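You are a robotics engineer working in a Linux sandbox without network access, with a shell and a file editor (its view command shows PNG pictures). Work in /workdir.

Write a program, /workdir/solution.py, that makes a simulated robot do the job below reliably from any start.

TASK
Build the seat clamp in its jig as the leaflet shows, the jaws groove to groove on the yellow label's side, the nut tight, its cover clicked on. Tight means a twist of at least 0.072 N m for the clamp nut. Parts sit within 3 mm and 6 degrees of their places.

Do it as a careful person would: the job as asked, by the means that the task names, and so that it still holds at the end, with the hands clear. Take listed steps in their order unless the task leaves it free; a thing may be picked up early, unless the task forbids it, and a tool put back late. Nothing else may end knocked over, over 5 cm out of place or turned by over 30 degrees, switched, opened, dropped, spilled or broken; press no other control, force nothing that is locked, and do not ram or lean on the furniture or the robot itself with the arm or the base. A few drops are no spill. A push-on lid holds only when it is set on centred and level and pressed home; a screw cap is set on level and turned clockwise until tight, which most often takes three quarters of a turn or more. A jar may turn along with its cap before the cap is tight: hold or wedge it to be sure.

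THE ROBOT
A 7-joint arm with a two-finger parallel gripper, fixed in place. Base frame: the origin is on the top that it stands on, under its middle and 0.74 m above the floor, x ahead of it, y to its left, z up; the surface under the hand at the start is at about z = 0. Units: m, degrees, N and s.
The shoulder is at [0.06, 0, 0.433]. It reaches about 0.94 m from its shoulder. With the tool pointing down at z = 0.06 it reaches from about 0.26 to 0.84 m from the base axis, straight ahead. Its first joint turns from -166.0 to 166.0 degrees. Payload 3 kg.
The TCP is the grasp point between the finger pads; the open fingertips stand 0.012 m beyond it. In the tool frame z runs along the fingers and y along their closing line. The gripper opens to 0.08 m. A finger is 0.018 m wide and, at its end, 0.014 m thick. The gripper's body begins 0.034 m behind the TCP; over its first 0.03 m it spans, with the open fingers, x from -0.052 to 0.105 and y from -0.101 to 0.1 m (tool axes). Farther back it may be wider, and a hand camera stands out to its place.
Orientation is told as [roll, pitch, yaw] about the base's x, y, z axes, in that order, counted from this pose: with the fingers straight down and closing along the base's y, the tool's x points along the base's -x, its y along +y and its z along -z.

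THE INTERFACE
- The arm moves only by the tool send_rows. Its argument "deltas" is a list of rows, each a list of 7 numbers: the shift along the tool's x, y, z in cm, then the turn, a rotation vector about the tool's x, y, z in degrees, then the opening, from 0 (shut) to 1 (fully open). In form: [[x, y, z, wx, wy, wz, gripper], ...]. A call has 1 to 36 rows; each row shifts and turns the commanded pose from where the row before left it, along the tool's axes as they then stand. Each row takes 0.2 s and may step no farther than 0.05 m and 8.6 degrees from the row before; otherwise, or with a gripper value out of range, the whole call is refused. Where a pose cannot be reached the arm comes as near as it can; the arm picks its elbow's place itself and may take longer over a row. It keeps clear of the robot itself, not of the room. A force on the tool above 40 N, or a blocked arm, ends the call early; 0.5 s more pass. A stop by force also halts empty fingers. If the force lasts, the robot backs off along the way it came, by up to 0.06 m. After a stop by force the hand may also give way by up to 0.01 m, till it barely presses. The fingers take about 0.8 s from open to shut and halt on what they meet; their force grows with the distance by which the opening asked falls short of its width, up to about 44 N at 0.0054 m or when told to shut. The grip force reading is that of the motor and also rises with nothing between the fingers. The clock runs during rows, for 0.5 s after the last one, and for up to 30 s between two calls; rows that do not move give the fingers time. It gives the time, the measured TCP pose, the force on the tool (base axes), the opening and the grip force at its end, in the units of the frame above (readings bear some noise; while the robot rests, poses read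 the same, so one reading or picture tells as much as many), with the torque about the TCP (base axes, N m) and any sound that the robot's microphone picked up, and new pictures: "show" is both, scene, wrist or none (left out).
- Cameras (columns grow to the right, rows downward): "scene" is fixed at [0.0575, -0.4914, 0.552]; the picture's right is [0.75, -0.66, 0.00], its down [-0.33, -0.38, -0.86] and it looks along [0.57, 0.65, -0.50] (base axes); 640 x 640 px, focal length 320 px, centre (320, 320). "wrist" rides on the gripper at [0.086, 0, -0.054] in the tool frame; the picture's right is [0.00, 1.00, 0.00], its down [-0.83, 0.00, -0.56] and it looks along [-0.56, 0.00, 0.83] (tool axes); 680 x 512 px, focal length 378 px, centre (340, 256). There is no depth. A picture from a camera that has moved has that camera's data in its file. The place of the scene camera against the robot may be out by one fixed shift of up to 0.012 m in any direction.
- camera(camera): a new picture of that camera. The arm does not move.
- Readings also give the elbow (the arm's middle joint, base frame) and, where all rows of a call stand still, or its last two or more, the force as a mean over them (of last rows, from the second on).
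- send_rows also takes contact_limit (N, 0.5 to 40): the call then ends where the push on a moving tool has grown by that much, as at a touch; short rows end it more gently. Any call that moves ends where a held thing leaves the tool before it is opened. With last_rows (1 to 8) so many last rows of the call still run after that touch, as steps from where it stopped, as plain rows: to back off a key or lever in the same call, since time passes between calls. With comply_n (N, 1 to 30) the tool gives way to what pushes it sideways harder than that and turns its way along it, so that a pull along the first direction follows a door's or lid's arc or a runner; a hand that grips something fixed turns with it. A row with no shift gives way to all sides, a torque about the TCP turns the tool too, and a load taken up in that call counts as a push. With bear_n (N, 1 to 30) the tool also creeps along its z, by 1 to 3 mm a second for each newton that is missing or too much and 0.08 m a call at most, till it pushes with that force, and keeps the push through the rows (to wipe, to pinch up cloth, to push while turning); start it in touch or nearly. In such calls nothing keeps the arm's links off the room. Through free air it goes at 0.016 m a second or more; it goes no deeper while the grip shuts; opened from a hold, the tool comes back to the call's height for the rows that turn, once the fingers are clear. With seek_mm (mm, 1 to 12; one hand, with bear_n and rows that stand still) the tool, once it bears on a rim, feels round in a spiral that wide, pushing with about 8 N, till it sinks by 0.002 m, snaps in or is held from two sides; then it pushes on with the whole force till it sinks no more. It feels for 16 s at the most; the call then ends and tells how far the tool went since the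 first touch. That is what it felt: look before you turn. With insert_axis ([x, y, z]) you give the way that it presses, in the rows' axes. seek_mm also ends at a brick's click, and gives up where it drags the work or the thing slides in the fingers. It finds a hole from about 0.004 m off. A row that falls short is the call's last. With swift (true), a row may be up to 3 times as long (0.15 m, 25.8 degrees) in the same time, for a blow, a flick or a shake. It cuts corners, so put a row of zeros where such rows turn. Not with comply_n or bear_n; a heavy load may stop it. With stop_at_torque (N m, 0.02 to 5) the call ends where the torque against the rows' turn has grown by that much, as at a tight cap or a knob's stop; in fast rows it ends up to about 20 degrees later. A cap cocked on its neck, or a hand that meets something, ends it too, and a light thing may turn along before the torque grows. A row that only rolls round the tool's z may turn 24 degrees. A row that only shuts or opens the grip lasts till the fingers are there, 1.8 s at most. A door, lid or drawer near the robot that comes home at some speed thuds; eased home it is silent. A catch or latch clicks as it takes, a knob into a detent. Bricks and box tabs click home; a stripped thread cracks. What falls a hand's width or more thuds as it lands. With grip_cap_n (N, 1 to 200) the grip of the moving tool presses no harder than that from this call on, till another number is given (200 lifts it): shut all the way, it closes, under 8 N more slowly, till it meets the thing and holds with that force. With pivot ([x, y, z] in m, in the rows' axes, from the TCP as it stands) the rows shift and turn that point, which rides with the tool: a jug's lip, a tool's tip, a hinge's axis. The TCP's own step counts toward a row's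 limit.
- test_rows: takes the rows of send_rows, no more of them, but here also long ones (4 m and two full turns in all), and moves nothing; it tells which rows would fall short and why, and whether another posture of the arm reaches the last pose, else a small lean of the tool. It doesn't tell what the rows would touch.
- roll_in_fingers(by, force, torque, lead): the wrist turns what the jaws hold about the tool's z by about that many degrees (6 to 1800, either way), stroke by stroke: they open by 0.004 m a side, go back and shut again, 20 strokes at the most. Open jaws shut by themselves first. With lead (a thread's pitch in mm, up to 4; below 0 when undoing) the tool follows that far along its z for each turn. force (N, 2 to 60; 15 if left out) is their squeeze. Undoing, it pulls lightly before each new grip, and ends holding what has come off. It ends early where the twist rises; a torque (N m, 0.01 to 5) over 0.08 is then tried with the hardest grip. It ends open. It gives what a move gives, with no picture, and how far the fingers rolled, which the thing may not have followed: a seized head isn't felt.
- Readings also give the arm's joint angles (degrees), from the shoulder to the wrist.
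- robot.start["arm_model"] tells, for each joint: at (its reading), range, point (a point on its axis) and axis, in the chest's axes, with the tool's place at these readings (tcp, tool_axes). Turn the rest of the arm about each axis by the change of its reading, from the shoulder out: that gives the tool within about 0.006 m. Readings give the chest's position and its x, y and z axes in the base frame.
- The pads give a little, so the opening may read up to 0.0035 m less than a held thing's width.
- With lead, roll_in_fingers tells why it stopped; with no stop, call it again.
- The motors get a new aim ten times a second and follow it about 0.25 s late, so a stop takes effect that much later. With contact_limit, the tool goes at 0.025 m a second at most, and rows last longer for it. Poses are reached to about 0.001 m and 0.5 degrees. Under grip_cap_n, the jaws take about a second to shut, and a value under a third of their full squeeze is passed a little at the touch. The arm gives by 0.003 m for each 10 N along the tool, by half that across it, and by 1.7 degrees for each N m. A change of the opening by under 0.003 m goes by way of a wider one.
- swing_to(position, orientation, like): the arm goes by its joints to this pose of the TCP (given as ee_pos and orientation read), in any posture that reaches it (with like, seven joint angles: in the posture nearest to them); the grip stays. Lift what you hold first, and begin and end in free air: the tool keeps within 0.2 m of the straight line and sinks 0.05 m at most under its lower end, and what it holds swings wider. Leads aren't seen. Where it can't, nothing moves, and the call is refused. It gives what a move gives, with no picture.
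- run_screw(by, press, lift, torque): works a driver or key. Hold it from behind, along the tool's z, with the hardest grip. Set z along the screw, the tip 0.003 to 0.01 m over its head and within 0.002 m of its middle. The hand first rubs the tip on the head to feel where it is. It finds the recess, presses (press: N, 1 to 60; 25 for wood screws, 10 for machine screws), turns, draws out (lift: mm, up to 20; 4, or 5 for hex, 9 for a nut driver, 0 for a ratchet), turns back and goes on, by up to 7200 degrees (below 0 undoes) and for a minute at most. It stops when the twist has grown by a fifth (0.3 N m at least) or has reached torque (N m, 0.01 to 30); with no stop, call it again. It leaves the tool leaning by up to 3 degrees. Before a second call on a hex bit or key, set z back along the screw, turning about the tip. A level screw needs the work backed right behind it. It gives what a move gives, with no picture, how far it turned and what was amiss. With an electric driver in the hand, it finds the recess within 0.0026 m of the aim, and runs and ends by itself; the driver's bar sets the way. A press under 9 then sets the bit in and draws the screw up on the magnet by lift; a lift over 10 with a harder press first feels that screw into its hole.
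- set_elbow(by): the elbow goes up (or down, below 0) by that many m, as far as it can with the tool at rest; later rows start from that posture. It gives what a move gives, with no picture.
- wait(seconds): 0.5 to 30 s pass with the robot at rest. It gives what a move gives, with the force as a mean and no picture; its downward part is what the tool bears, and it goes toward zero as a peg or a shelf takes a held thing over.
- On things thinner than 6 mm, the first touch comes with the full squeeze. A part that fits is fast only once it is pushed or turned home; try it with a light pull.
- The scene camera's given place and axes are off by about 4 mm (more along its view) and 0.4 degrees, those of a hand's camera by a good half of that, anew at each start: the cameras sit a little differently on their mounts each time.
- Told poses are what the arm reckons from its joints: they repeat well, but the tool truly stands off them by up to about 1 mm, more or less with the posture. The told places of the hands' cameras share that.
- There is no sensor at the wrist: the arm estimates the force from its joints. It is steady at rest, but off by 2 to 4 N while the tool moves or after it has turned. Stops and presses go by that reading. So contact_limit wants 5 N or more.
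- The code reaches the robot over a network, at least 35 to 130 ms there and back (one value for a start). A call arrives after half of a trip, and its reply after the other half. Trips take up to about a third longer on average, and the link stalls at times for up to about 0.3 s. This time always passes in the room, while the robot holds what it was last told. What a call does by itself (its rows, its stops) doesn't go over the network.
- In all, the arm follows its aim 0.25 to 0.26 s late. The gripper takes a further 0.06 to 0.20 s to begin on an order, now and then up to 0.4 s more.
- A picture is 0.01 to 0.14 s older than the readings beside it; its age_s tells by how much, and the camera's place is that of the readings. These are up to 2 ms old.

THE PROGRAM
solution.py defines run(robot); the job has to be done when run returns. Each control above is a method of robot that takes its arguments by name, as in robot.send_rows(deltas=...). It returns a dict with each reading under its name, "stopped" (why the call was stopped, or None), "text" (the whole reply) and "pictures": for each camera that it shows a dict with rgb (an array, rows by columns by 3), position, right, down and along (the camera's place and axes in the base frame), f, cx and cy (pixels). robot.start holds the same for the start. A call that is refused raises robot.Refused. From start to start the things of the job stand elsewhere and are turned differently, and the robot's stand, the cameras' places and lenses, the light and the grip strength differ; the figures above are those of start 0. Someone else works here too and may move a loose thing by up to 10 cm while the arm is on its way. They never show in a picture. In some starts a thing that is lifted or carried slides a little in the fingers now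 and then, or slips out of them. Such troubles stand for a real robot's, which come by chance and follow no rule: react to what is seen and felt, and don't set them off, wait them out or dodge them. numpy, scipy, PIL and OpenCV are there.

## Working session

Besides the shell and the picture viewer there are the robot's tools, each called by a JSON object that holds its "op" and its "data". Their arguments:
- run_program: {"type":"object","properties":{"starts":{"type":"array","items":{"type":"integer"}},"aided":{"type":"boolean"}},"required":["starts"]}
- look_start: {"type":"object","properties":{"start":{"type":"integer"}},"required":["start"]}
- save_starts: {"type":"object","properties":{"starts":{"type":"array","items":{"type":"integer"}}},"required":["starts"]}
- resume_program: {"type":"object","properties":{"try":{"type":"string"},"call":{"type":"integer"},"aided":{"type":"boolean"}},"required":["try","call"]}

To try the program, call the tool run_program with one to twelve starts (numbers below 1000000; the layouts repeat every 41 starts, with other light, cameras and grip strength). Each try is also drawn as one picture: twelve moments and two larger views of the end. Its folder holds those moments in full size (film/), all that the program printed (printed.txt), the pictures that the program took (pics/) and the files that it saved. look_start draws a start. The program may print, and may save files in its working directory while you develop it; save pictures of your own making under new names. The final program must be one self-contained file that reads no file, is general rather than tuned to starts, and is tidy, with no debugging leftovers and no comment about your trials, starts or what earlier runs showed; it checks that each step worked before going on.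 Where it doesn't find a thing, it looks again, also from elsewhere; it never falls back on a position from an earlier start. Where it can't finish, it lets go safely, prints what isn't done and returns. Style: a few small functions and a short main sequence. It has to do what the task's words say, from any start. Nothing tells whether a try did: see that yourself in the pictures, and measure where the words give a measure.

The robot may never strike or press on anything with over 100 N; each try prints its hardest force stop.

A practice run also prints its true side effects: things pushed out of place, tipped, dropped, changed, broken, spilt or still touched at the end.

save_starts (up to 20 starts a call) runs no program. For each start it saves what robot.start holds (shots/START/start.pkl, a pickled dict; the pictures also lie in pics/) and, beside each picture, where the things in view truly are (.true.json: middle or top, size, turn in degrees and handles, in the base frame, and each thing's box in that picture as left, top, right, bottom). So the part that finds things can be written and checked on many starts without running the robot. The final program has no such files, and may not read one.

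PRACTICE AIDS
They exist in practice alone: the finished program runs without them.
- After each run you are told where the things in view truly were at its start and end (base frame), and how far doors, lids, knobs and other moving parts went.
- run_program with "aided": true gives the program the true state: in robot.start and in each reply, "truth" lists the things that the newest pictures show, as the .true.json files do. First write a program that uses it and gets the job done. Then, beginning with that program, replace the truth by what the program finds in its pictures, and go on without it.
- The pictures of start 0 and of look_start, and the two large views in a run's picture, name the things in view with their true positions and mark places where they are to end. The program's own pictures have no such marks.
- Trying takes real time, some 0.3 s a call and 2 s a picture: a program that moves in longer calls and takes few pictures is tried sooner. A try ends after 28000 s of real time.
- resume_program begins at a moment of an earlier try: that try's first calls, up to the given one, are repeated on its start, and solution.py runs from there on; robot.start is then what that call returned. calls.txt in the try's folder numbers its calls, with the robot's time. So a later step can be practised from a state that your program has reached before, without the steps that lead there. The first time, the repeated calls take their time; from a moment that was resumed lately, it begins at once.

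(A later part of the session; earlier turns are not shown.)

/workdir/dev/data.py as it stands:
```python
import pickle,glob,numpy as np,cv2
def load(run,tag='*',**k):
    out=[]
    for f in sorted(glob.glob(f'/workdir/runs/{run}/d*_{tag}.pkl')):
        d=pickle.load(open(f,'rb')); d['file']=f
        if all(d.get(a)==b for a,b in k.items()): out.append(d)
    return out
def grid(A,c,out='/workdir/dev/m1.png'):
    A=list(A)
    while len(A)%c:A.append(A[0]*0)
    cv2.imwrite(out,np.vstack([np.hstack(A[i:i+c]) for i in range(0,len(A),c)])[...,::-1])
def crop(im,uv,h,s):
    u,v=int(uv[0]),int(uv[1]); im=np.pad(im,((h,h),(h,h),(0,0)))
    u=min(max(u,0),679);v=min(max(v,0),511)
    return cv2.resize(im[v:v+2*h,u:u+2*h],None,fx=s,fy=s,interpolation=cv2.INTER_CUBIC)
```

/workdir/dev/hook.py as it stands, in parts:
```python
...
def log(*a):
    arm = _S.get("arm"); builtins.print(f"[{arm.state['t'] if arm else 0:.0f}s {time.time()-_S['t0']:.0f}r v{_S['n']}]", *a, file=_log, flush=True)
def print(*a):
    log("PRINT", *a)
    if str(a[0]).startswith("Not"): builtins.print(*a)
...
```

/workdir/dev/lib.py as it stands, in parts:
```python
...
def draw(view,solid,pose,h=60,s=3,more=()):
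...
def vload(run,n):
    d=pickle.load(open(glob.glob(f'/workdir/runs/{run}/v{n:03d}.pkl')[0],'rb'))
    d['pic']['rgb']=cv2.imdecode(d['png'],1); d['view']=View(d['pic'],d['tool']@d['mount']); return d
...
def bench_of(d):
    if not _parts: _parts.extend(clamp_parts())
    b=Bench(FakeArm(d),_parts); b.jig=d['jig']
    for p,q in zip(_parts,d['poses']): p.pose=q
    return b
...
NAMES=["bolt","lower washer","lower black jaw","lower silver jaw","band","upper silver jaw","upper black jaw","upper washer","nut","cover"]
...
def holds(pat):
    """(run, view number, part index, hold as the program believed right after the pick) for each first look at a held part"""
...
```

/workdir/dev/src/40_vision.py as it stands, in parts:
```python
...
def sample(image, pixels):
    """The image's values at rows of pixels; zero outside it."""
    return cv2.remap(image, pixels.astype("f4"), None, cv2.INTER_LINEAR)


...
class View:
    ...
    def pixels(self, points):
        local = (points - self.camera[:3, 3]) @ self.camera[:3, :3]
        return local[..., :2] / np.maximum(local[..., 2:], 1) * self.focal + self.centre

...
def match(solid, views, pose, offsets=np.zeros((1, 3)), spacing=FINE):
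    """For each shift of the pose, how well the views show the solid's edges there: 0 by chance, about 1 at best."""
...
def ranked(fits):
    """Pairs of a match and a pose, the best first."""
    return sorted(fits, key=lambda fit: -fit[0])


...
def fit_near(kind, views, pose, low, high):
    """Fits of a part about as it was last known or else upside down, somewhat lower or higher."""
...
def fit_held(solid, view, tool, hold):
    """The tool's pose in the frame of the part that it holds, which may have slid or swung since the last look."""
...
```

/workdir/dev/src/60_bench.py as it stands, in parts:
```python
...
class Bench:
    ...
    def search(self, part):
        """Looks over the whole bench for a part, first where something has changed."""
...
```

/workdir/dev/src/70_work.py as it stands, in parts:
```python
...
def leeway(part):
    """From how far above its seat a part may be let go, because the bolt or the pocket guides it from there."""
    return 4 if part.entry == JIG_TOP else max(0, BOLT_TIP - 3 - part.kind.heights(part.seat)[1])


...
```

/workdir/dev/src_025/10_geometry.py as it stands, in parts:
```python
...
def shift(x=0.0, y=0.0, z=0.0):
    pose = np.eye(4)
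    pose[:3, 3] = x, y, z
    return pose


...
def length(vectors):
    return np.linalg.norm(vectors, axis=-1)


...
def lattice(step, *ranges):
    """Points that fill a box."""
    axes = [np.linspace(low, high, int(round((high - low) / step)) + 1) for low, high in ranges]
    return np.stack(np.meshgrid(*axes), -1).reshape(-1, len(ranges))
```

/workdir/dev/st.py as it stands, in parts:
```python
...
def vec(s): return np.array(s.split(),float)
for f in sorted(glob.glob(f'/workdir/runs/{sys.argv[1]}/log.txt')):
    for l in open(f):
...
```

```bash
cd /workdir/dev; cat src/50_arm*; cat hook.py; cat g6.py; cat lib.py; cat nutyaw.py
```

```text
# ---------------------------------------------------------------- the arm

SHOULDER = np.array([60, 0, 433])
OPEN = 80
CLEAR_HEIGHT, LOOK_HEIGHT, TRAVEL_HEIGHT = 60, 125, 140  # of the TCP
TOUCH = 6  # N


def tool_pose(position, yaw, pitch=0.0):
    """The closing line is level; a positive pitch lifts the camera."""
    return shift(*position) @ turn("ZY", (yaw, 180 + pitch))


def yaw_of(tool):
    return angle_of(tool[..., 1, 1], -tool[..., 0, 1])


def pitch_of(tool):
    return angle_of(-tool[..., 2, 2], tool[..., 2, 0])


def bearing_of(tool):
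    return angle_of(tool[..., 0, 3] - SHOULDER[0], tool[..., 1, 3])


def upright_at(position):
    """The tool pose with the fingers straight down and the camera towards the robot."""
    return tool_pose(position, bearing_of(shift(*position)))


def wrist_of(tool):
    """About how far the last joint is from the middle of its range."""
    return wrapped(bearing_of(tool) - yaw_of(tool) + 45)


def levelled(tools):
    """The nearest tool poses with a level closing line; at the end of the arm's reach, they lean outwards."""
    outward, closing = (tools[..., :3, 3] - SHOULDER) * (1, 1, 0), unit(tools[..., :3, 1] * (1, 1, 0))
    closing[..., 2] = np.clip((length(outward) - 755) / 150, 0, 0.4) * (closing * unit(outward)).sum(-1)
    result = tools.copy()
    result[..., :3, 1] = unit(closing)
    result[..., :3, 0] = unit(np.cross(result[..., :3, 1], tools[..., :3, 2]))
    result[..., :3, 2] = np.cross(result[..., :3, 0], result[..., :3, 1])
    return result


def raised(tool):
    """The pose above this one that is at travelling height and within easy reach."""
    outward = tool[:2, 3] - SHOULDER[:2]
    change = unit(outward) * np.clip(length(outward), 330, 730) - outward
    return shift(*change, max(0, TRAVEL_HEIGHT - tool[2, 3])) @ tool


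def way_up(tool):
    return [shift(z=max(0, CLEAR_HEIGHT - tool[2, 3])) @ tool, raised(tool)]


def strain(tools):
    """A cost that grows as the tool leans and the joints near their ends; infinite out of reach."""
    pointing = tools[:, :3, 2]
    flange = tools[:, :3, 3] - 207 * pointing - SHOULDER
    along, aside = (flange * pointing).sum(1), length(np.cross(flange, pointing)) - 88
    reach, wrist = np.hypot(along, aside), abs(wrist_of(tools))
    bend = angle_of(along, aside) - np.degrees(np.arccos(np.clip((47600 + reach ** 2) / (786 * reach), -1, 1))) - 12
    lean = abs(pitch_of(tools))
    cost = lean / 30 + np.maximum(wrist + lean - 125, 0) / 15 + np.maximum(reach - 690, 0) / 10 + (bend < -20)
    return np.where((reach > 205) & (reach < 711) & (bend > -31) & (wrist < 160), cost, np.inf)


class Arm:
    """Moves the tool to poses, and keeps the pose that it was last told to reach."""

    def __init__(self, robot):
        self.robot, self.state, self.heard_snap = robot, robot.start, False
        self.aim, self.opening = self.tool, OPEN
        self.mount = shift(85.6, 0, -54.3) @ turn("ZX", (90, -34.2))

    @property
    def tool(self):
        return shift(*np.array(self.state["ee_pos"]) * 1000) @ turn("xyz", self.state["orientation"]) @ turn("y", 180)

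    @property
    def width(self):
        return self.state["width"] * 1000

    @property
    def holding(self):
        return self.opening == 0 and self.width > 1

    def note(self, reply):
        """Takes in a reply, and tells why the call ended early if it did."""
        self.state = reply
        self.heard_snap |= "snap" in str(reply.get("heard"))
        reason = reply["stopped"] or next((key for key in reply if key.startswith("out of reach")), "")
        if reason:
            self.aim = self.tool
        return reason

    def rows(self, path=(), step=20, angle=8):
        """Rows that lead through the poses in steps no longer and no wider than these; at least one."""
        rows, grip = [], self.opening / OPEN
        for start, end in zip(path, path[1:]):
            change = difference(start, end)
            count = int(np.ceil(max(length(change[:3]) / step, length(change[3:]) / angle) - 1e-4))
            for done in range(count):
                back = Rotation.from_rotvec(-change[3:] * done / count, degrees=True)
                rows.append(np.r_[back.apply(change[:3]) / 10 / count, change[3:] / count, grip].tolist())
        return rows or [[0.0] * 6 + [grip]]

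    def send(self, rows, **options):
        for first in range(0, len(rows), 36):
            reason = self.note(self.robot.send_rows(deltas=rows[first:first + 36], **options))
            if "force" in reason and "contact_limit" in options:
                return
            if reason:
                raise Trouble(reason)

    def move(self, *path, step=20):
        rows, self.aim = self.rows([self.aim, *path], step), path[-1]
        self.send(rows)

    def route(self, start, end):
        """Poses that lead up, across and down; the tool stands upright to turn, the way that the wrist can go."""
        up, over, wrist = raised(start)[:3, 3], raised(end)[:3, 3], wrist_of(start)
        if start is self.aim:
            joint = self.state["joint angles"][6] + 45
            wrist = joint + wrapped(wrist - joint)
        sweep = wrapped(bearing_of(end) - bearing_of(start))
        swing = sweep - wrist_of(end) + wrist
        shares = np.linspace(0, 1, 2 + int(max(abs(swing) / 150, abs(sweep) / 40)))
        across = [raised(tool_pose(up + share * (over - up), yaw_of(start) + share * swing)) for share in shares]
        return [*way_up(start), *(across if abs(swing) > 25 else across[1:-1]), *way_up(end)[::-1], end]

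    def travel(self, end):
        self.move(*self.route(self.aim, end), step=40 if self.opening else 20)

    def swing(self, position, lean=0.0):
        """Goes by the joints to an upright pose, in a posture whose elbow leans by this angle to the left."""
        self.aim, joints = upright_at(position), list(self.state["joint angles"])
        yaw = float(yaw_of(self.aim))
        joints[::2] = yaw + lean, -lean, lean, -lean
        try:
            self.note(self.robot.swing_to(position=(position / 1000).tolist(), orientation=[0, 0, yaw], like=joints))
        except self.robot.Refused:
            self.aim = self.tool
            self.travel(upright_at(position))

    def reaches(self, *ends):
        path = [self.aim]
        for end in ends:
            path += self.route(path[-1], end)
        try:
            return "would fall short" not in self.robot.test_rows(deltas=self.rows(path, 1000, 170))
        except self.robot.Refused:
            return False

    def settle(self, pose):
        """Moves to a pose and makes up for what the joints' friction leaves over."""
        for _ in range(3):
            self.move(pose, step=10)
            self.aim = self.tool
            if length((self.aim - pose)[:3, 3]) < 0.45:
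                return

    def lower(self, pose, force=TOUCH):
        """Eases to a pose or to a touch, and tells how far above the pose it ended."""
        near = shift(z=min(3, max(0, self.aim[2, 3] - pose[2, 3]))) @ pose
        rows, self.aim = self.rows([self.aim, near], 4) + self.rows([near, pose], 1), pose
        self.send(rows, contact_limit=force)
        return self.tool[2, 3] - pose[2, 3]

    def feel_for_hole(self):
        """Rubs the held part round on a rim till it sinks, and tells how far it did."""
        start = self.tool
        self.note(self.robot.send_rows(deltas=self.rows() * 3, bear_n=TOUCH, seek_mm=2,
                                       insert_axis=(-start[2, :3]).tolist()))
        self.aim = self.tool
        return start[2, 3] - self.aim[2, 3]

    def rise(self):
        self.move(*way_up(self.aim))

    def grip(self, opening):
        if opening != self.opening:
            self.opening = float(opening)
            self.send(self.rows())

    def look(self):
        self.send(self.rows(), show="wrist")
        return View(self.state["pictures"]["wrist"], self.tool @ self.mount)

    def screw(self, angle, torque, pitch):
        """Turns what is between the fingers clockwise, and tells whether the twist rose to the torque."""
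        reason = self.note(self.robot.roll_in_fingers(by=angle, torque=torque, lead=pitch))
        self.aim, self.opening = self.tool, min(self.width, OPEN)
        self.grip(self.opening + 6)
        return "rose to the torque" in reason




# ================================================================ dev hook
import pickle, time, builtins
np.set_printoptions(precision=1, suppress=True, linewidth=200)
_log = open("log.txt", "w"); _S = {"n": 0, "truth": [], "t0": time.time()}
def log(*a):
    arm = _S.get("arm"); builtins.print(f"[{arm.state['t'] if arm else 0:.0f}s {time.time()-_S['t0']:.0f}r v{_S['n']}]", *a, file=_log, flush=True)
def print(*a):
    log("PRINT", *a)
    if str(a[0]).startswith("Not"): builtins.print(*a)
_TN = {"bolt": "square bolt", "band": "post band", "nut": "clamp nut", "cover": "nut cover"}
def truth_of(part, near):
    n = _TN.get(part.name, part.name[6:]); c = [t for t in _S["truth"] if t["name"] == n]
    return min(c, key=lambda t: length(np.array(t["centre"]) * 1000 - near)) if c else None
def terr(part, pose):
    m = apply(pose, part.kind.solid.middle)[0]; t = truth_of(part, m)
    if not t: return ""
    return f"ERR {(m - np.array(t['centre']) * 1000) @ _S['bench'].jig[:3, :3]} tilt {np.degrees(np.arccos(pose[2, 2].clip(-1, 1))):.0f}/{t['tilt']} tyaw {wrapped(t['yaw'] - yaw_of(_S['bench'].jig)):.0f}"
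def wrap(owner, name, after):
    f = owner[name] if isinstance(owner, dict) else getattr(owner, name)
    def g(*a, **k):
        r = f(*a, **k); after(r, *a, **k); return r
    owner.__setitem__(name, g) if isinstance(owner, dict) else setattr(owner, name, g)
def _look(v, arm):
    _S["n"] += 1; _S["truth"] = arm.state.get("truth", []); b = _S["bench"]; v.n = _S["n"]
    pic = dict(arm.state["pictures"]["wrist"]); pic["rgb"] = None
    pickle.dump(dict(pic=pic, png=cv2.imencode(".png", v.rgb)[1], tool=arm.tool, mount=arm.mount, jig=b.jig, truth=_S["truth"], width=arm.width,
                     poses=[p.pose for p in b.parts]), open(f"v{_S['n']:03d}.pkl", "wb"))
def J(p): return inv(_S["bench"].jig) @ p
def tl(p): return f"{J(p)[:3, 3]} yaw {yaw_of(J(p)):.0f} pitch {pitch_of(p):.0f}"
G = globals()
wrap(Arm, "look", _look)
wrap(Bench, "__init__", lambda r, b, arm, parts: _S.update(bench=b, arm=arm))
wrap(Bench, "calibrate", lambda r, b: log("cal", b.arm.mount[:3, 3], b.jig[:3, 3], round(yaw_of(b.jig), 2)))
wrap(Bench, "accept", lambda r, b, part, fits, *a: log("accept" if r else "reject", part.name, [round(float(f[0]), 2) for f in ranked(fits)[:4]],
     *((J(part.pose)[:3, 3], "misfit", b.misfit(part)[2:], terr(part, part.pose)) if r else ())))
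wrap(Bench, "survey", lambda r, b, places: log("survey", len(places)))
wrap(G, "plan", lambda r, b, part: log("plan", part.name, "w", r[0].width, r[0].opening, "cost", r[0].cost, tl(part.pose @ r[0].pose), "->", tl(r[1] @ r[0].pose)))
wrap(G, "pick", lambda r, b, part, g: log("picked", round(b.arm.width, 1), b.arm.state["grip_force"], difference(g.pose, r)[:3]))
wrap(G, "check_hold", lambda r, b, part, hold: log("hold", (inv(r) - inv(hold))[:3, 3], -difference(hold, r)[3:], terr(part, b.arm.tool @ inv(r)), "jig", b.jig[:2, 3]))
wrap(Arm, "lower", lambda r, arm, pose, *a: log("lower", round(r, 1), "err", (arm.tool - pose)[:2, 3], "z", round(arm.tool[2, 3], 1), (arm.state["stopped"] or "")[30:60], arm.state.get("heard", "")))
wrap(Arm, "reaches", lambda r, arm, *e: r or log("unreachable", *[tl(p) for p in e], _S.pop("test", "refused")[:260]))
wrap(Arm, "__init__", lambda r, arm, robot: wrap(robot, "test_rows", lambda r, **k: _S.update(test={k: v for k, v in r.items() if k == "would fall short"}.get("would fall short").__str__())))
wrap(Arm, "note", lambda r, arm, reply: r and "as much as was asked" not in r and log("STOP", r[:90], tl(arm.tool) if _S["bench"].jig is not None else "", reply["joint angles"], reply.get("fingers rolled", "")))
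wrap(Arm, "swing", lambda r, arm, *a: log("swing", a[1:], np.round(arm.state["joint angles"]), round(length(difference(arm.aim, arm.tool)), 1)))
def _elbow(r, arm, reply):
    if _S["bench"].jig is not None and "elbow" in reply:
        e = apply(inv(_S["bench"].jig), np.array(reply["elbow"]) * 1000)[0]
        if e[2] > 650 and e[1] > _S.get("ey", -999) + 8: _S["ey"] = e[1]; log("elbow", e.round(), tl(arm.tool))
wrap(Arm, "note", _elbow)
wrap(Arm, "feel_for_hole", lambda r, arm: log("seek sank", round(r, 1)))
wrap(Arm, "screw", lambda r, arm, *a: log("screw", r, round(arm.tool[2, 3], 1)))
def _end(r, robot):
    b = _S["bench"]; log("END")
    for t in _S["truth"]:
        log("   ", t["name"], apply(inv(b.jig), np.array(t["centre"]) * 1000)[0], round(wrapped(t.get("yaw", 0) - yaw_of(b.jig))), t.get("tilt"))
wrap(G, "run", _end)
from lib import *
run,n,k,name=sys.argv[1],int(sys.argv[2]),int(sys.argv[3]),sys.argv[4]
a,c=vload(run,n-1),vload(run,n); b=bench_of(c); part=b.parts[k]; views=[a['view'],c['view']]
t=min([t for t in c['truth']+a['truth'] if t['name']==name],key=lambda t:length(np.array(t['centre'][:2])*1000-c['tool'][:2,3])); spot=np.array(t['centre'])*1000; print(tl(b,a['tool']),tl(b,c['tool']),apply(inv(b.jig),spot),t['tilt'])
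t0=time.time(); fits=ranked(b.fit_around(part,views,spot*(1,1,0))); print(time.time()-t0)
for s,p in fits[:6]: print(round(s,2),apply(p,part.kind.solid.middle)[0]-spot,np.degrees(np.arccos(p[2,2].clip(-1,1))).round())
grid([draw(v,part.kind.solid,fits[0][1],50,3) for v in views],2)
import glob,sys,pickle,time
sys.path.insert(0,'/workdir/dev')
for f in sorted(glob.glob('/workdir/dev/src/*.py')): exec(compile(open(f).read(),f,'exec'))
inverse=inv
from data import load,grid,crop
np.set_printoptions(precision=2,suppress=True,linewidth=200)
def T(R,p):
    M=np.eye(4); M[:3,:3]=R; M[:3,3]=np.array(p)*1000; return M
def told(pic): return T(np.array([pic['right'],pic['down'],pic['along']]).T,pic['position'])
def tool_of(d): return T(d['R'],d['p'])
def draw(view,solid,pose,h=60,s=3,more=()):
    c=view.pixels(apply(pose,[getattr(solid,'middle',(0,0,34))]))[0]; c=np.clip(c.astype(int),0,[679,511])
    im=crop((255*(view.rgb/255.)**0.7).astype('u1'),c,h,s).copy()
    for (so,po),col in zip([(solid,pose),*more],[(0,255,0),(255,0,255),(255,255,0)]):
        pts,ac=view.outline(so,po,0.6)
        for u in (view.pixels(apply(po,pts))-c+h+0.5)*s-0.5:
            u=np.round(u).astype(int)
            if 0<=u[0]<im.shape[1] and 0<=u[1]<im.shape[0]: im[u[1],u[0]]=col
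    return im[::-1,::-1]
CAL=pickle.load(open('/workdir/dev/cal.pkl','rb'))
BJ=black_jaw_shape;SJ=silver_jaw_shape
SH=dict(bolt=bolt_shape,w1=washer_shape,b1=BJ,s1=SJ,band=band_shape,s2=SJ,b2=BJ,w2=washer_shape,nut=nut_shape,cover=cover_shape)
FL=turn('y',180)
HOME=dict(bolt=shift(-150,100,49),w1=shift(-120,-70,25),b1=shift(-190,-70,27.7),s1=shift(-190,10,28)@FL,s2=shift(190,10,28),b2=shift(190,-70,27.7)@FL,w2=shift(120,-70,25),nut=shift(120,10,28))
HOME.update(b1=shift(-190,-70,27.9),b2=shift(190,-70,27.9)@FL,s1=shift(-190,10,28.4)@FL,s2=shift(190,10,28.4),w1=shift(-120,-70,25.4),w2=shift(120,-70,25.4),nut=shift(120,10,28.4))
def true_thing(d,name=None,p=None):
    c=[t for t in d['truth'] if t['name']==(name or d['name'])]
    return min(c,key=lambda t:np.linalg.norm(t['centre']-(d['p'] if p is None else p))) if c else None
def vload(run,n):
    d=pickle.load(open(glob.glob(f'/workdir/runs/{run}/v{n:03d}.pkl')[0],'rb'))
    d['pic']['rgb']=cv2.imdecode(d['png'],1); d['view']=View(d['pic'],d['tool']@d['mount']); return d
class FakeArm:
    def __init__(s,d): s.aim=s.tool=d['tool']; s.mount=d['mount']; s.opening=80; s.heard_snap=False
    def reaches(s,*a): return True
_parts=[]
def bench_of(d):
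    if not _parts: _parts.extend(clamp_parts())
    b=Bench(FakeArm(d),_parts); b.jig=d['jig']
    for p,q in zip(_parts,d['poses']): p.pose=q
    return b
def tl(b,p): q=inv(b.jig)@p; return f"{q[:3,3].round(1)} yaw {yaw_of(q):.0f} pitch {pitch_of(p):.0f}"
import re
NAMES=["bolt","lower washer","lower black jaw","lower silver jaw","band","upper silver jaw","upper black jaw","upper washer","nut","cover"]
def finds(pat):
    out=[]
    for f in sorted(glob.glob(f'/workdir/runs/{pat}/log.txt')):
        run=f.split('/')[-2]
        for l in open(f):
            m=re.search(r' v(\d+)\] accept ([a-z ]+) \[',l)
            if m and glob.glob(f'/workdir/runs/{run}/v{int(m[1])+1:03d}.pkl'): out.append((run,int(m[1]),NAMES.index(m[2])))
    return out
def case(run,n,k):
    a,b,c=[vload(run,n+i) for i in (-1,0,1)]
    return [a['view'],b['view']],c['poses'][k],b
def holds(pat):
    """(run, view number, part index, hold as the program believed right after the pick) for each first look at a held part"""
    out=[]
    for f in sorted(glob.glob(f'/workdir/runs/{pat}/log.txt')):
        run=f.split('/')[-2]; first=False
        for l in open(f):
            m=re.search(r'\] plan ([a-z ]+) w .*-> \[(.*?)\] yaw (\S+) pitch (\S+)',l)
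            if m: k=NAMES.index(m[1]); tool=tool_pose(np.array(m[2].split(),float),float(m[3]),float(m[4]))
            m=re.search(r'\] picked .*\[(.*?)\]',l)
            if m: off=np.array(m[1].split(),float); first=2
            m=re.search(r' v(\d+)\] hold',l)
            if m and first: first-=1; out.append((run,int(m[1]),k,tool@shift(*off)))
    return out
import sys,glob,pickle
for dd in sorted(glob.glob(f'/workdir/runs/{sys.argv[1]}')):
    o=[];by=None
    for f in sorted(glob.glob(dd+'/v*.pkl'))[-16:]:
        T={t['name']:t for t in pickle.load(open(f,'rb'))['truth']}
        if 'clamp nut' in T and 'square bolt' in T: 
            x=(int((T['clamp nut']['yaw']-T['square bolt']['yaw']+180)%360-180),T['clamp nut']['centre'][2])
            if not o or o[-1]!=x:o.append(x)
    print(dd[14:],o[-4:])
```

```bash
cd /workdir/dev; ls ../runs/030_start28 | head -80; cat ../runs/030_start28/printed.txt | cut -c1-200 | head; grep -v '^ *\(rows\|T \)' ../runs/030_start28/log.txt | cut -c1-220 | head -120
```

```text
calls.txt
film
film.png
log.txt
pics
printed.txt
solution.py
v001.pkl
v002.pkl
v003.pkl
v004.pkl
v005.pkl
v006.pkl
v007.pkl
v008.pkl
v009.pkl
v010.pkl
v011.pkl
v012.pkl
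v013.pkl
v014.pkl
v015.pkl
v016.pkl
v017.pkl
v018.pkl
v019.pkl
v020.pkl
v021.pkl
v022.pkl
v023.pkl
v024.pkl
v025.pkl
v026.pkl
v027.pkl
v028.pkl
v029.pkl
v030.pkl
v031.pkl
v032.pkl
v033.pkl
v034.pkl
v035.pkl
v036.pkl
v037.pkl
v038.pkl
v039.pkl
v040.pkl
v041.pkl
v042.pkl
v043.pkl
v044.pkl
v045.pkl
v046.pkl
v047.pkl
v048.pkl
v049.pkl
v050.pkl
v051.pkl
v052.pkl
v053.pkl
v054.pkl
v055.pkl
v056.pkl
v057.pkl
v058.pkl
v059.pkl
v060.pkl
v061.pkl
v062.pkl
v063.pkl
v064.pkl
v065.pkl
v066.pkl
v067.pkl
Not done: lower washer, lower black jaw, lower silver jaw, band, upper silver jaw, upper black jaw, upper washer, nut, cover (the lower washer is nowhere in sight)
[2s 1r v0] swing () [ 22. -31.  18. 163.  12.  48.  -9.] 0.3
[5s 4r v1] elbow [ 417. -101.  746.] [ 68.5 -41.5 250.1] yaw 170 pitch 0
[5s 4r v1] swing () [ 34.   2.   1. 148.   0.  31.   0.] 0.6
[9s 8r v2] elbow [348. -47. 709.] [ -0.4  39.8 280. ] yaw 90 pitch 34
[16s 14r v3] elbow [299. -16. 663.] [ -0.2   0.1 125.7] yaw -90 pitch 0
[26s 26r v6] cal [ 84.4  -0.8 -55.1] [505.5 272.4  -0.3] -135.07
[40s 41r v9] survey 3
[48s 67r v11] accept band [0.67, 0.61, 0.22, 0.17] [-236.4  135.3   23.1] misfit [ -38.3    1.    -7.6 -168.3] ERR [-0.4  0.1  0.2] tilt 5/5 tyaw -169
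[64s 92r v13] accept cover [0.5, 0.49, 0.45, 0.45] [ 221.4 -162.6    6.7] misfit [-90.  -0.   0.  -0.] ERR [-0.1 -0.1 -0.5] tilt 0/0 tyaw 38
[77s 107r v15] accept bolt [0.37, 0.23] [-150.2   99.9   49. ] misfit [-12.2  -0.1   0.6   0.9] ERR [-0.8 -0.2 -0.3] tilt 1/0 tyaw 0
[77s 114r v15] plan bolt w 8.0 23.0 cost 0.0 [-150.    99.9   66. ] yaw 91 pitch 0 -> [ 0.  -0.  82.2] yaw 90 pitch 0
[91s 122r v16] lower 0.0 err [0.3 0. ] z 65.7  
[93s 126r v16] picked 7.5 33.0 [-0.2  0.  -0.2]
[97s 136r v17] hold [ 0.  -0.  -0.1] [ 0.1 -0.9 -0.1] ERR [-0.2  0.5 -0.2] tilt 1/0 tyaw -1 jig [505.9 272.3]
[102s 143r v18] hold [ 0.1  0.  -0.1] [-0.  -0.2 -0.1] ERR [ 0.3  0.1 -0.1] tilt 0/1 tyaw 0 jig [505.8 272.3]
[108s 150r v18] lower 2.3 err [-0.1 -0.1] z 77.8  the tool changed by as much a 
[119s 163r v20] accept bolt [0.4, 0.24] [ 0.4 -0.6 61. ] misfit [-0.2 -0.3  0.9  1.5] ERR [-0.4 -0.2 -0.3] tilt 1/0 tyaw 0
[128s 171r v22] accept lower washer [0.66, 0.63] [-119.6  -70.4   26.2] misfit [-9.2 -0.5  0.1  0. ] ERR [-0.2 -0.6  0.9] tilt 1/0 tyaw 0
[128s 176r v22] plan lower washer w 22.0 37.0 cost 0.4 [-119.6  -70.4   33.2] yaw -179 pitch -0 -> [  0.  -0. 101.] yaw 90 pitch 0
[142s 184r v23] lower -0.1 err [-0.4 -0.4] z 32.7  
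[144s 186r v23] picked 20.6 33.0 [0.6 0.  0. ]
[149s 194r v24] hold [0.1 0.  0.3] [-0.1  0.2 -0. ] ERR [-0.1 -0.2  0.1] tilt 0/0 tyaw -92 jig [505.6 272.6]
[151s 198r v25] hold [-0.  0.  0.] [-0.1  0.1 -0.1] ERR [-0.4 -0.3  1.1] tilt 1/0 tyaw -92 jig [505.7 272.3]
[157s 206r v25] lower -0.1 err [ 0.3 -0.2] z 67.8  
[169s 219r v27] reject lower washer [0.26, 0.21]
[169s 221r v27] reject lower washer [0.26, 0.23, 0.22, 0.21]
[183s 232r v30] survey 3
[190s 240r v32] reject lower washer [0.14, 0.1, 0.1, 0.08]
[197s 248r v34] reject lower washer [0.14, 0.1, 0.1, 0.08]
[200s 251r v34] elbow [349.  11. 686.] [169.7 196.7 125. ] yaw 90 pitch 0
[204s 255r v35] elbow [370.  33. 685.] [169.7 196.7 124.6] yaw 150 pitch -0
[205s 258r v36] reject lower washer [0.14, 0.11, 0.1, 0.1]
[209s 262r v36] swing (1.743156173508415,) [ 33.  23.  -2. 132.   2.  25.  -2.] 0.5
[223s 276r v40] survey 4
[232s 286r v42] reject lower washer [0.15, 0.15, 0.12, 0.1]
[232s 286r v42] reject lower washer [0.15, 0.15, 0.12, 0.1]
[232s 287r v42] reject lower washer [0.15, 0.15, 0.12, 0.1]
[239s 294r v44] reject lower washer [0.15, 0.15, 0.13, 0.13]
[254s 308r v47] survey 3
[262s 317r v49] reject lower washer [0.18, 0.18, 0.16, 0.16]
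[268s 323r v51] reject lower washer [0.21, 0.21, 0.18, 0.18]
[275s 331r v53] reject lower washer [0.21, 0.21, 0.21, 0.2]
[282s 338r v55] reject lower washer [0.21, 0.21, 0.21, 0.2]
[286s 340r v55] swing (1.743156173508415,) [ 33.  23.  -2. 132.   2.  24.  -2.] 0.3
[300s 352r v59] survey 4
[307s 359r v61] reject lower washer [0.21, 0.2, 0.14, 0.14]
[313s 366r v63] reject lower washer [0.23, 0.21, 0.2, 0.19]
[320s 372r v65] reject lower washer [0.23, 0.21, 0.2, 0.19]
[327s 380r v67] reject lower washer [0.23, 0.21, 0.2, 0.19]
[327s 380r v67] reject lower washer [0.23, 0.21, 0.21, 0.21]
[327s 380r v67] PRINT Not done: lower washer, lower black jaw, lower silver jaw, band, upper silver jaw, upper black jaw, upper washer, nut, cover (the lower washer is nowhere in sight)
[329s 381r v67] END
[329s 381r v67]     square bolt [ 0.7 -0.3 61.3] 0 0
[329s 381r v67]     washer [ 0.7 -0.3 36.3] -90 0
[329s 381r v67]     black jaw [-189.5  -72.    28.3] 0 0
[329s 381r v67]     silver jaw [-190.3    7.9   28.3] -180 180
[329s 381r v67]     post band [-232.8  119.6   24.4] -169 5
[329s 381r v67]     silver jaw [190.2   8.4  28.3] 0 0
[329s 381r v67]     black jaw [190.3 -72.2  28.2] -180 180
[329s 381r v67]     washer [120.3 -70.2  25.3] 0 0
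[329s 381r v67]     clamp nut [120.2  10.4  28.3] 0 0
[329s 381r v67]     nut cover [ 221.5 -162.7    7.2] 38 0
[329s 381r v67]     clamp jig [-0.  10.3 33.3] 0 0
[329s 381r v67]     clamp work board [-0.1 40.  15.3] 0 0
[329s 381r v67]     clamp leaflet [ 32.8 312.2 133.4] -1 0
```

```bash
cd /workdir/dev; cat > g7.py <<'E'
from lib import *
run,n,k=sys.argv[1],int(sys.argv[2]),int(sys.argv[3])
a,c=vload(run,n-1),vload(run,n); b=bench_of(c); part=b.parts[k]; views=[a['view'],c['view']]
pose=b.jig@part.seat
fits=list(fit_near(part.kind,views,pose,-1,4))
for s,p in fits: print(round(s,2),(inv(b.jig)@p)[:3,3],[match(part.kind.solid,[v],p)[0].round(2) for v in views],[v.faint for v in views])
class No: 
    middle=part.kind.solid.middle
    edges=staticmethod(lambda *a:(np.zeros((1,3)),np.array([[1.,0,0]])))
grid([draw(v,part.kind.solid,fits[0][1],50,4) for v in views]+[draw(v,No,fits[0][1],50,4) for v in views],2)
E
OMP_NUM_THREADS=1 python g7.py 030_start28 27 1
```

```text
0.25 [ 0.28 -0.36 35.26] [np.float64(0.3), np.float64(0.13)] [0.00031170491527300327, 0.00024860844748909584]
0.23 [ 0.66 -0.42 36.18] [np.float64(0.32), np.float64(0.14)] [0.00031170491527300327, 0.00024860844748909584]
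```

View /workdir/dev/m1.png

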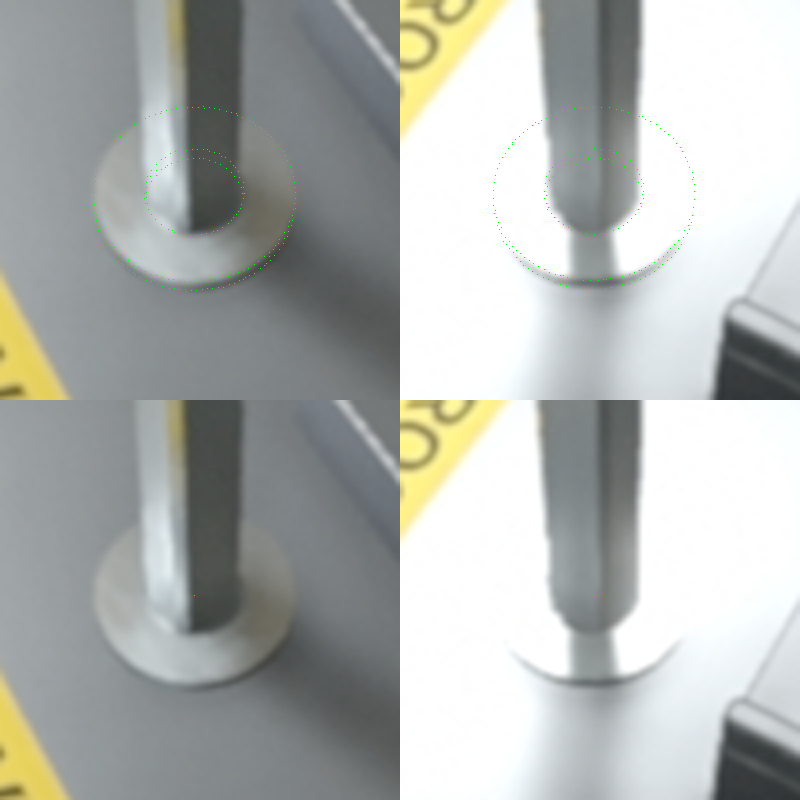

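```bash
cd /workdir/dev; cat > g8.py <<'E'
from lib import *
import collections
def glare(v,p):
    px=v.pixels(p+lattice(2,(-16,16),(-16,16),(0,0)))[None]
    return (sample(v.rgb,px).min(-1)>245).mean()
out=[]
for f in sorted(glob.glob(f'/workdir/runs/{sys.argv[1]}/log.txt')):
    run=f.split('/')[-2]; last={}
    for l in open(f):
        m=re.search(r' v(\d+)\] accept ([a-z ]+) \[.*?\] \[(.*?)\]',l)
        if m and length(np.array(m[3].split(),float)[:2])<3: last[NAMES.index(m[2])]=int(m[1])
    for k in (1,7):
        if k in last and k-1 in last:
            row=[]
            for n in (last[k-1],last[k]):
                try: a,c=vload(run,n-1),vload(run,n)
                except Exception: break
                b=bench_of(c); part=b.parts[k]; views=[a['view'],c['view']]
                s,p=ranked(fit_near(part.kind,views,b.jig@part.seat,-1,4))[0]
                row+=[round(float(s),2),[round(float(match(part.kind.solid,[v],p)[0]),2) for v in views],[round(float(glare(v,p[:3,3])),2) for v in views]]
            print(run,k,*row,flush=True)
E
OMP_NUM_THREADS=1 python g8.py '0[23]*' | sort -k2,2 -s
```

```text
022_start17 1 0.07 [0.07, 0.02] [0.0, 0.01] 0.38 [0.39, 0.3] [0.0, 0.0]
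022_start19 1 0.08 [0.08, 0.02] [0.0, 0.0] 0.39 [0.38, 0.34] [0.0, 0.0]
022_start2 1 0.09 [0.08, 0.03] [0.01, 0.0] 0.38 [0.46, 0.31] [0.0, 0.0]
022_start20 1 0.09 [0.06, 0.06] [0.02, 0.0] 0.4 [0.34, 0.41] [0.0, 0.08]
022_start27 1 0.07 [0.06, 0.02] [0.0, 0.0] 0.38 [0.42, 0.27] [0.0, 0.0]
022_start37 1 0.09 [0.07, 0.06] [0.0, 0.0] 0.38 [0.38, 0.33] [0.0, 0.0]
022_start4 1 0.08 [0.07, 0.03] [0.0, 0.0] 0.41 [0.42, 0.34] [0.0, 0.0]
022_start6 1 0.08 [0.06, 0.03] [0.0, 0.0] 0.37 [0.42, 0.26] [0.0, 0.0]
022_start7 1 0.09 [0.05, 0.07] [0.0, 0.0] 0.43 [0.36, 0.43] [0.0, 0.04]
022_start8 1 0.09 [0.07, 0.05] [0.0, 0.0] 0.39 [0.39, 0.34] [0.0, 0.0]
025_start14 1 0.09 [0.1, 0.02] [0.0, 0.0] 0.39 [0.41, 0.31] [0.0, 0.0]
025_start19 1 0.09 [0.09, 0.04] [0.0, 0.0] 0.35 [0.34, 0.31] [0.0, 0.0]
025_start21 1 0.08 [0.08, 0.02] [0.0, 0.0] 0.36 [0.38, 0.28] [0.0, 0.0]
025_start25 1 0.08 [0.07, 0.02] [0.0, 0.0] 0.4 [0.41, 0.34] [0.0, 0.0]
025_start26 1 0.07 [0.05, 0.03] [0.0, 0.01] 0.41 [0.43, 0.33] [0.0, 0.0]
025_start27 1 0.06 [0.04, 0.02] [0.0, 0.0] 0.37 [0.43, 0.26] [0.0, 0.0]
025_start38 1 0.07 [0.06, 0.02] [0.0, 0.0] 0.35 [0.36, 0.28] [0.0, 0.0]
025_start4 1 0.08 [0.07, 0.03] [0.0, 0.0] 0.39 [0.38, 0.33] [0.0, 0.0]
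026_start10 1 0.07 [0.06, 0.02] [0.0, 0.0] 0.4 [0.42, 0.32] [0.0, 0.0]
026_start11 1 0.1 [0.04, 0.09] [0.0, 0.0] 0.42 [0.35, 0.44] [0.0, 0.0]
026_start13 1 0.08 [0.07, 0.03] [0.0, 0.01] 0.34 [0.35, 0.27] [0.0, 0.0]
026_start16 1 0.08 [0.05, 0.04] [0.0, 0.0] 0.38 [0.4, 0.29] [0.0, 0.0]
026_start9 1 0.08 [0.07, 0.04] [0.0, 0.31] 0.38 [0.34, 0.36] [0.0, 0.0]
027_start23 1 0.08 [0.06, 0.04] [0.0, 0.0] 0.45 [0.35, 0.48] [0.0, 0.03]
029_start15 1 0.06 [0.03, 0.02] [0.0, 0.0] 0.29 [0.28, 0.25] [0.0, 0.18]
029_start23 1 0.09 [0.06, 0.06] [0.0, 0.0] 0.44 [0.43, 0.39] [0.0, 0.0]
029_start29 1 0.08 [0.05, 0.06] [0.02, 0.0] 0.42 [0.41, 0.37] [0.0, 0.0]
030_start18 1 0.08 [0.04, 0.07] [0.0, 0.0] 0.38 [0.3, 0.41] [0.0, 0.0]
030_start22 1 0.08 [0.08, 0.03] [0.01, 0.0] 0.45 [0.47, 0.37] [0.06, 0.0]
030_start24 1 0.08 [0.02, 0.08] [0.01, 0.01] 0.38 [0.31, 0.39] [0.0, 0.15]
030_start30 1 0.1 [0.08, 0.06] [0.02, 0.0] 0.39 [0.42, 0.3] [0.0, 0.0]
030_start31 1 0.04 [0.01, 0.02] [0.01, 0.62] 0.29 [0.34, 0.18] [0.01, 0.65]
030_start32 1 0.09 [0.08, 0.05] [0.01, 0.0] 0.39 [0.43, 0.29] [0.04, 0.0]
030_start40 1 0.09 [0.04, 0.07] [0.0, 0.0] 0.37 [0.3, 0.39] [0.0, 0.0]
022_start17 7 0.11 [0.09, 0.07] [0.0, 0.0] 0.54 [0.54, 0.48] [0.0, 0.0]
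022_start19 7 0.15 [0.14, 0.1] [0.02, 0.0] 0.53 [0.51, 0.48] [0.01, 0.0]
022_start2 7 0.12 [0.07, 0.11] [0.01, 0.0] 0.52 [0.52, 0.47] [0.01, 0.0]
022_start20 7 0.12 [0.07, 0.1] [0.01, 0.02] 0.54 [0.5, 0.52] [0.01, 0.03]
022_start37 7 0.13 [0.08, 0.13] [0.02, 0.0] 0.55 [0.57, 0.46] [0.01, 0.0]
022_start4 7 0.09 [0.06, 0.07] [0.04, 0.02] 0.53 [0.54, 0.46] [0.04, 0.02]
022_start6 7 0.13 [0.11, 0.09] [0.0, 0.01] 0.49 [0.52, 0.39] [0.03, 0.02]
022_start7 7 0.17 [0.12, 0.16] [0.0, 0.0] 0.51 [0.51, 0.46] [0.03, 0.0]
022_start8 7 0.16 [0.13, 0.13] [0.03, 0.0] 0.53 [0.55, 0.45] [0.03, 0.0]
025_start14 7 0.14 [0.12, 0.11] [0.0, 0.0] 0.54 [0.56, 0.45] [0.0, 0.0]
025_start19 7 0.14 [0.1, 0.13] [0.02, 0.0] 0.5 [0.48, 0.45] [0.0, 0.0]
025_start21 7 0.12 [0.09, 0.1] [0.0, 0.0] 0.57 [0.57, 0.51] [0.0, 0.0]
025_start25 7 0.12 [0.12, 0.06] [0.0, 0.03] 0.56 [0.56, 0.51] [0.02, 0.0]
025_start26 7 0.13 [0.09, 0.11] [0.04, 0.02] 0.55 [0.55, 0.48] [0.02, 0.03]
025_start27 7 0.11 [0.08, 0.08] [0.02, 0.01] 0.45 [0.49, 0.35] [0.02, 0.01]
025_start38 7 0.13 [0.09, 0.11] [0.02, 0.0] 0.51 [0.5, 0.45] [0.02, 0.01]
025_start4 7 0.12 [0.1, 0.08] [0.03, 0.02] 0.54 [0.56, 0.47] [0.03, 0.01]
026_start11 7 0.15 [0.1, 0.14] [0.0, 0.01] 0.51 [0.5, 0.47] [0.0, 0.0]
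026_start16 7 0.1 [0.07, 0.08] [0.0, 0.0] 0.54 [0.55, 0.46] [0.0, 0.0]
029_start15 7 0.17 [0.13, 0.16] [0.02, 0.0] 0.48 [0.46, 0.45] [0.01, 0.0]
029_start23 7 0.13 [0.14, 0.06] [0.0, 0.02] 0.53 [0.48, 0.52] [0.01, 0.0]
029_start29 7 0.15 [0.15, 0.08] [0.0, 0.0] 0.54 [0.48, 0.53] [0.08, 0.02]
030_start18 7 0.15 [0.09, 0.15] [0.01, 0.0] 0.49 [0.48, 0.44] [0.02, 0.08]
030_start22 7 0.15 [0.16, 0.07] [0.0, 0.0] 0.54 [0.48, 0.54] [0.0, 0.0]
030_start24 7 0.17 [0.12, 0.16] [0.0, 0.03] 0.48 [0.47, 0.43] [0.02, 0.13]
030_start30 7 0.13 [0.15, 0.06] [0.0, 0.0] 0.55 [0.53, 0.5] [0.0, 0.0]
030_start31 7 0.2 [0.16, 0.17] [0.01, 0.07] 0.5 [0.49, 0.46] [0.01, 0.25]
030_start32 7 0.13 [0.14, 0.05] [0.0, 0.01] 0.54 [0.47, 0.54] [0.03, 0.0]
030_start40 7 0.16 [0.12, 0.15] [0.0, 0.0] 0.47 [0.44, 0.45] [0.0, 0.0]
```

```bash
cd /workdir/dev; cat > nutyaw.py <<'E'
import sys,glob,pickle,re
for dd in sorted(glob.glob(f'/workdir/runs/{sys.argv[1]}')):
    o=[];by=None
    for f in sorted(glob.glob(dd+'/v*.pkl'))[-26:]:
        T={t['name']:t for t in pickle.load(open(f,'rb'))['truth']}
        if 'clamp nut' in T and 'square bolt' in T: 
            x=(int((T['clamp nut']['yaw']-T['square bolt']['yaw']+180)%360-180),round(T['clamp nut']['centre'][2]*1000))
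            if not o or o[-1]!=x:o.append(x)
    print(dd[14:],o[-7:])
E
python nutyaw.py '030_*'; python nutyaw.py '025_*'; grep -h -E "screw|STOP" ../runs/030_start22/log.txt ../runs/030_start24/log.txt | cut -c1-300; grep -h roll ../runs/030_start22/calls.txt ../runs/030_start24/calls.txt | cut -c1-400
```

```text
030_start18 [(0, 28), (-60, 129), (-60, 109), (-60, 100), (124, 97), (-56, 94), (-85, 92)]
030_start22 [(0, 28), (-30, 130), (-30, 109), (-30, 100), (153, 97), (-26, 94), (-48, 92)]
030_start24 [(0, 28), (-59, 130), (-59, 108), (-60, 100), (124, 97), (-56, 94), (-80, 92)]
030_start28 [(0, 28)]
030_start30 [(-30, 108), (-30, 100), (154, 97), (-27, 94), (-48, 92), (-49, 92), (-48, 92)]
030_start31 [(-60, 130), (-60, 107), (-61, 100), (122, 97), (-59, 94), (-81, 92), (-80, 92)]
030_start32 [(-90, 28), (-120, 128), (-120, 108), (-121, 100), (64, 97), (-116, 94), (-140, 92)]
030_start40 [(0, 28), (-58, 128), (-59, 107), (-59, 100), (124, 97), (-56, 94), (-85, 92)]
025_start14 [(0, 28), (-60, 129), (-60, 107), (-60, 100), (123, 97), (-57, 94), (-79, 92)]
025_start19 [(0, 28), (-61, 130), (-61, 107), (-61, 100), (121, 97), (-60, 94), (-79, 92)]
025_start21 [(1, 28), (-59, 129), (-59, 108), (-59, 100), (124, 97), (-56, 94), (-78, 92)]
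025_start25 [(-60, 129), (-60, 109), (-60, 100), (122, 97), (-56, 94), (-84, 92), (-83, 92)]
025_start26 [(-60, 107), (-61, 100), (123, 97), (-57, 94), (-74, 92), (-78, 92), (-79, 92)]
025_start27 [(0, 28), (-59, 130), (-60, 108), (-60, 100), (124, 97), (-56, 94), (-75, 92)]
025_start38 [(-60, 129), (-60, 107), (-60, 100), (123, 97), (-56, 94), (-77, 92), (-78, 92)]
025_start4 [(0, 28), (-60, 128), (-60, 108), (-60, 100), (124, 97), (-56, 94), (-82, 92)]
[548s 720r v76] screw False 108.8
[621s 889r v78] screw False 104.5
[669s 989r v80] STOP the twist at the wrist rose to the torque asked for [ -0.2  -0.6 102.7] yaw 95 pitch 0 [57.7, 34.3, -16.8, 129.9, 28.6, 19.9, 56.8] 343.0
[670s 990r v80] screw True 102.7
[548s 700r v76] screw False 109.1
[616s 860r v78] screw False 105.0
[669s 969r v80] STOP the twist at the wrist rose to the torque asked for [  0.3  -0.1 102.7] yaw -177 pitch -0 [14.1, 36.4, 6.1, 123.0, -9.4, 21.1, -20.0] 375.0
[670s 971r v80] screw True 102.7
341 546.5 s roll_in_fingers
358 619.7 s roll_in_fingers
375 669.4 s roll_in_fingers
347 547.4 s roll_in_fingers
361 614.8 s roll_in_fingers
377 668.7 s roll_in_fingers
```

```bash
cd /workdir/dev; cat > g9.py <<'E'
from lib import *
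import collections
def glare(v,p):
    px=v.pixels(p+lattice(2,(-16,16),(-16,16),(0,0)))[None]
    return (sample(v.rgb,px).min(-1)>245).mean()
res=collections.defaultdict(list)
for run,n,k,tool in holds(sys.argv[1]):
    d=vload(run,n); b=bench_of(d); part=b.parts[k]; v=d['view']
    best=None
    ends=[shift(z=leeway(part))@part.seat@same for same in part.kind.alike] if not part.kind.is_round or k==8 else [shift(z=leeway(part))@part.seat]
    for end in ends[:2]:
        hold=inv(end)@tool
        try: h=fit_held(part.kind.solid,v,d['tool'],hold); p=d['tool']@inv(h); s=match(part.kind.solid,[v],p)[0]
        except Trouble: s=0; p=d['tool']@inv(hold)
        if best is None or s>best[0]: best=(round(float(s),2),run,n,round(float(glare(v,p[:3,3])),2))
    res[k].append(best)
for k in sorted(res): r=sorted(res[k]); print(NAMES[k],len(r),r[len(r)//2][0],r[:3])
E
OMP_NUM_THREADS=1 python g9.py '030_*' & OMP_NUM_THREADS=1 python g9.py '025_*' > o1.txt; wait; cat o1.txt
```

```text
bolt 16 0.43 [(0.37, '030_start28', 17, 0.0), (0.39, '030_start18', 17, 0.0), (0.39, '030_start24', 17, 0.0)]
lower washer 16 0.55 [(0.46, '030_start30', 24, 0.0), (0.5, '030_start30', 25, 0.0), (0.52, '030_start28', 24, 0.0)]
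lower black jaw 16 0.52 [(0.4, '030_start30', 36, 0.0), (0.4, '030_start30', 37, 0.0), (0.48, '030_start24', 32, 0.0)]
lower silver jaw 14 0.54 [(0.49, '030_start18', 38, 0.0), (0.51, '030_start22', 38, 0.0), (0.51, '030_start32', 38, 0.0)]
band 14 0.61 [(0.5, '030_start22', 46, 0.0), (0.5, '030_start30', 51, 0.0), (0.52, '030_start22', 45, 0.0)]
upper silver jaw 14 0.53 [(0.44, '030_start18', 56, 0.07), (0.47, '030_start18', 55, 0.09), (0.48, '030_start31', 52, 0.06)]
upper black jaw 14 0.48 [(0.38, '030_start32', 60, 0.0), (0.38, '030_start40', 59, 0.0), (0.41, '030_start32', 59, 0.0)]
upper washer 14 0.57 [(0.45, '030_start30', 71, 0.0), (0.47, '030_start30', 72, 0.0), (0.53, '030_start31', 66, 0.0)]
nut 14 0.44 [(0.38, '030_start30', 78, 0.0), (0.38, '030_start31', 73, 0.0), (0.39, '030_start30', 79, 0.0)]
cover 14 0.42 [(0.29, '030_start24', 87, 0.0), (0.31, '030_start24', 86, 0.0), (0.36, '030_start22', 87, 0.0)]
bolt 16 0.41 [(0.35, '025_start27', 17, 0.0), (0.37, '025_start25', 17, 0.0), (0.38, '025_start27', 16, 0.0)]
lower washer 16 0.0 [(0.0, '025_start14', 24, 0.0), (0.0, '025_start14', 25, 0.0), (0.0, '025_start19', 23, 0.0)]
lower black jaw 16 0.0 [(0.0, '025_start14', 31, 0.0), (0.0, '025_start14', 32, 0.0), (0.0, '025_start19', 30, 0.0)]
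lower silver jaw 16 0.0 [(0.0, '025_start14', 38, 0.0), (0.0, '025_start14', 39, 0.0), (0.0, '025_start19', 37, 0.0)]
band 18 0.6 [(0.0, '025_start38', 44, 0.0), (0.0, '025_start38', 45, 0.0), (0.52, '025_start27', 49, 0.0)]
upper silver jaw 16 0.53 [(0.42, '025_start19', 52, 0.04), (0.42, '025_start38', 56, 0.07), (0.43, '025_start25', 53, 0.0)]
upper black jaw 16 0.46 [(0.4, '025_start25', 60, 0.0), (0.41, '025_start21', 59, 0.0), (0.42, '025_start14', 60, 0.0)]
upper washer 16 0.59 [(0.5, '025_start21', 65, 0.0), (0.52, '025_start27', 69, 0.0), (0.56, '025_start14', 66, 0.0)]
nut 16 0.44 [(0.4, '025_start27', 77, 0.0), (0.4, '025_start38', 77, 0.0), (0.4, '025_start38', 78, 0.0)]
cover 16 0.41 [(0.31, '025_start25', 87, 0.0), (0.34, '025_start27', 90, 0.0), (0.34, '025_start38', 91, 0.0)]
```

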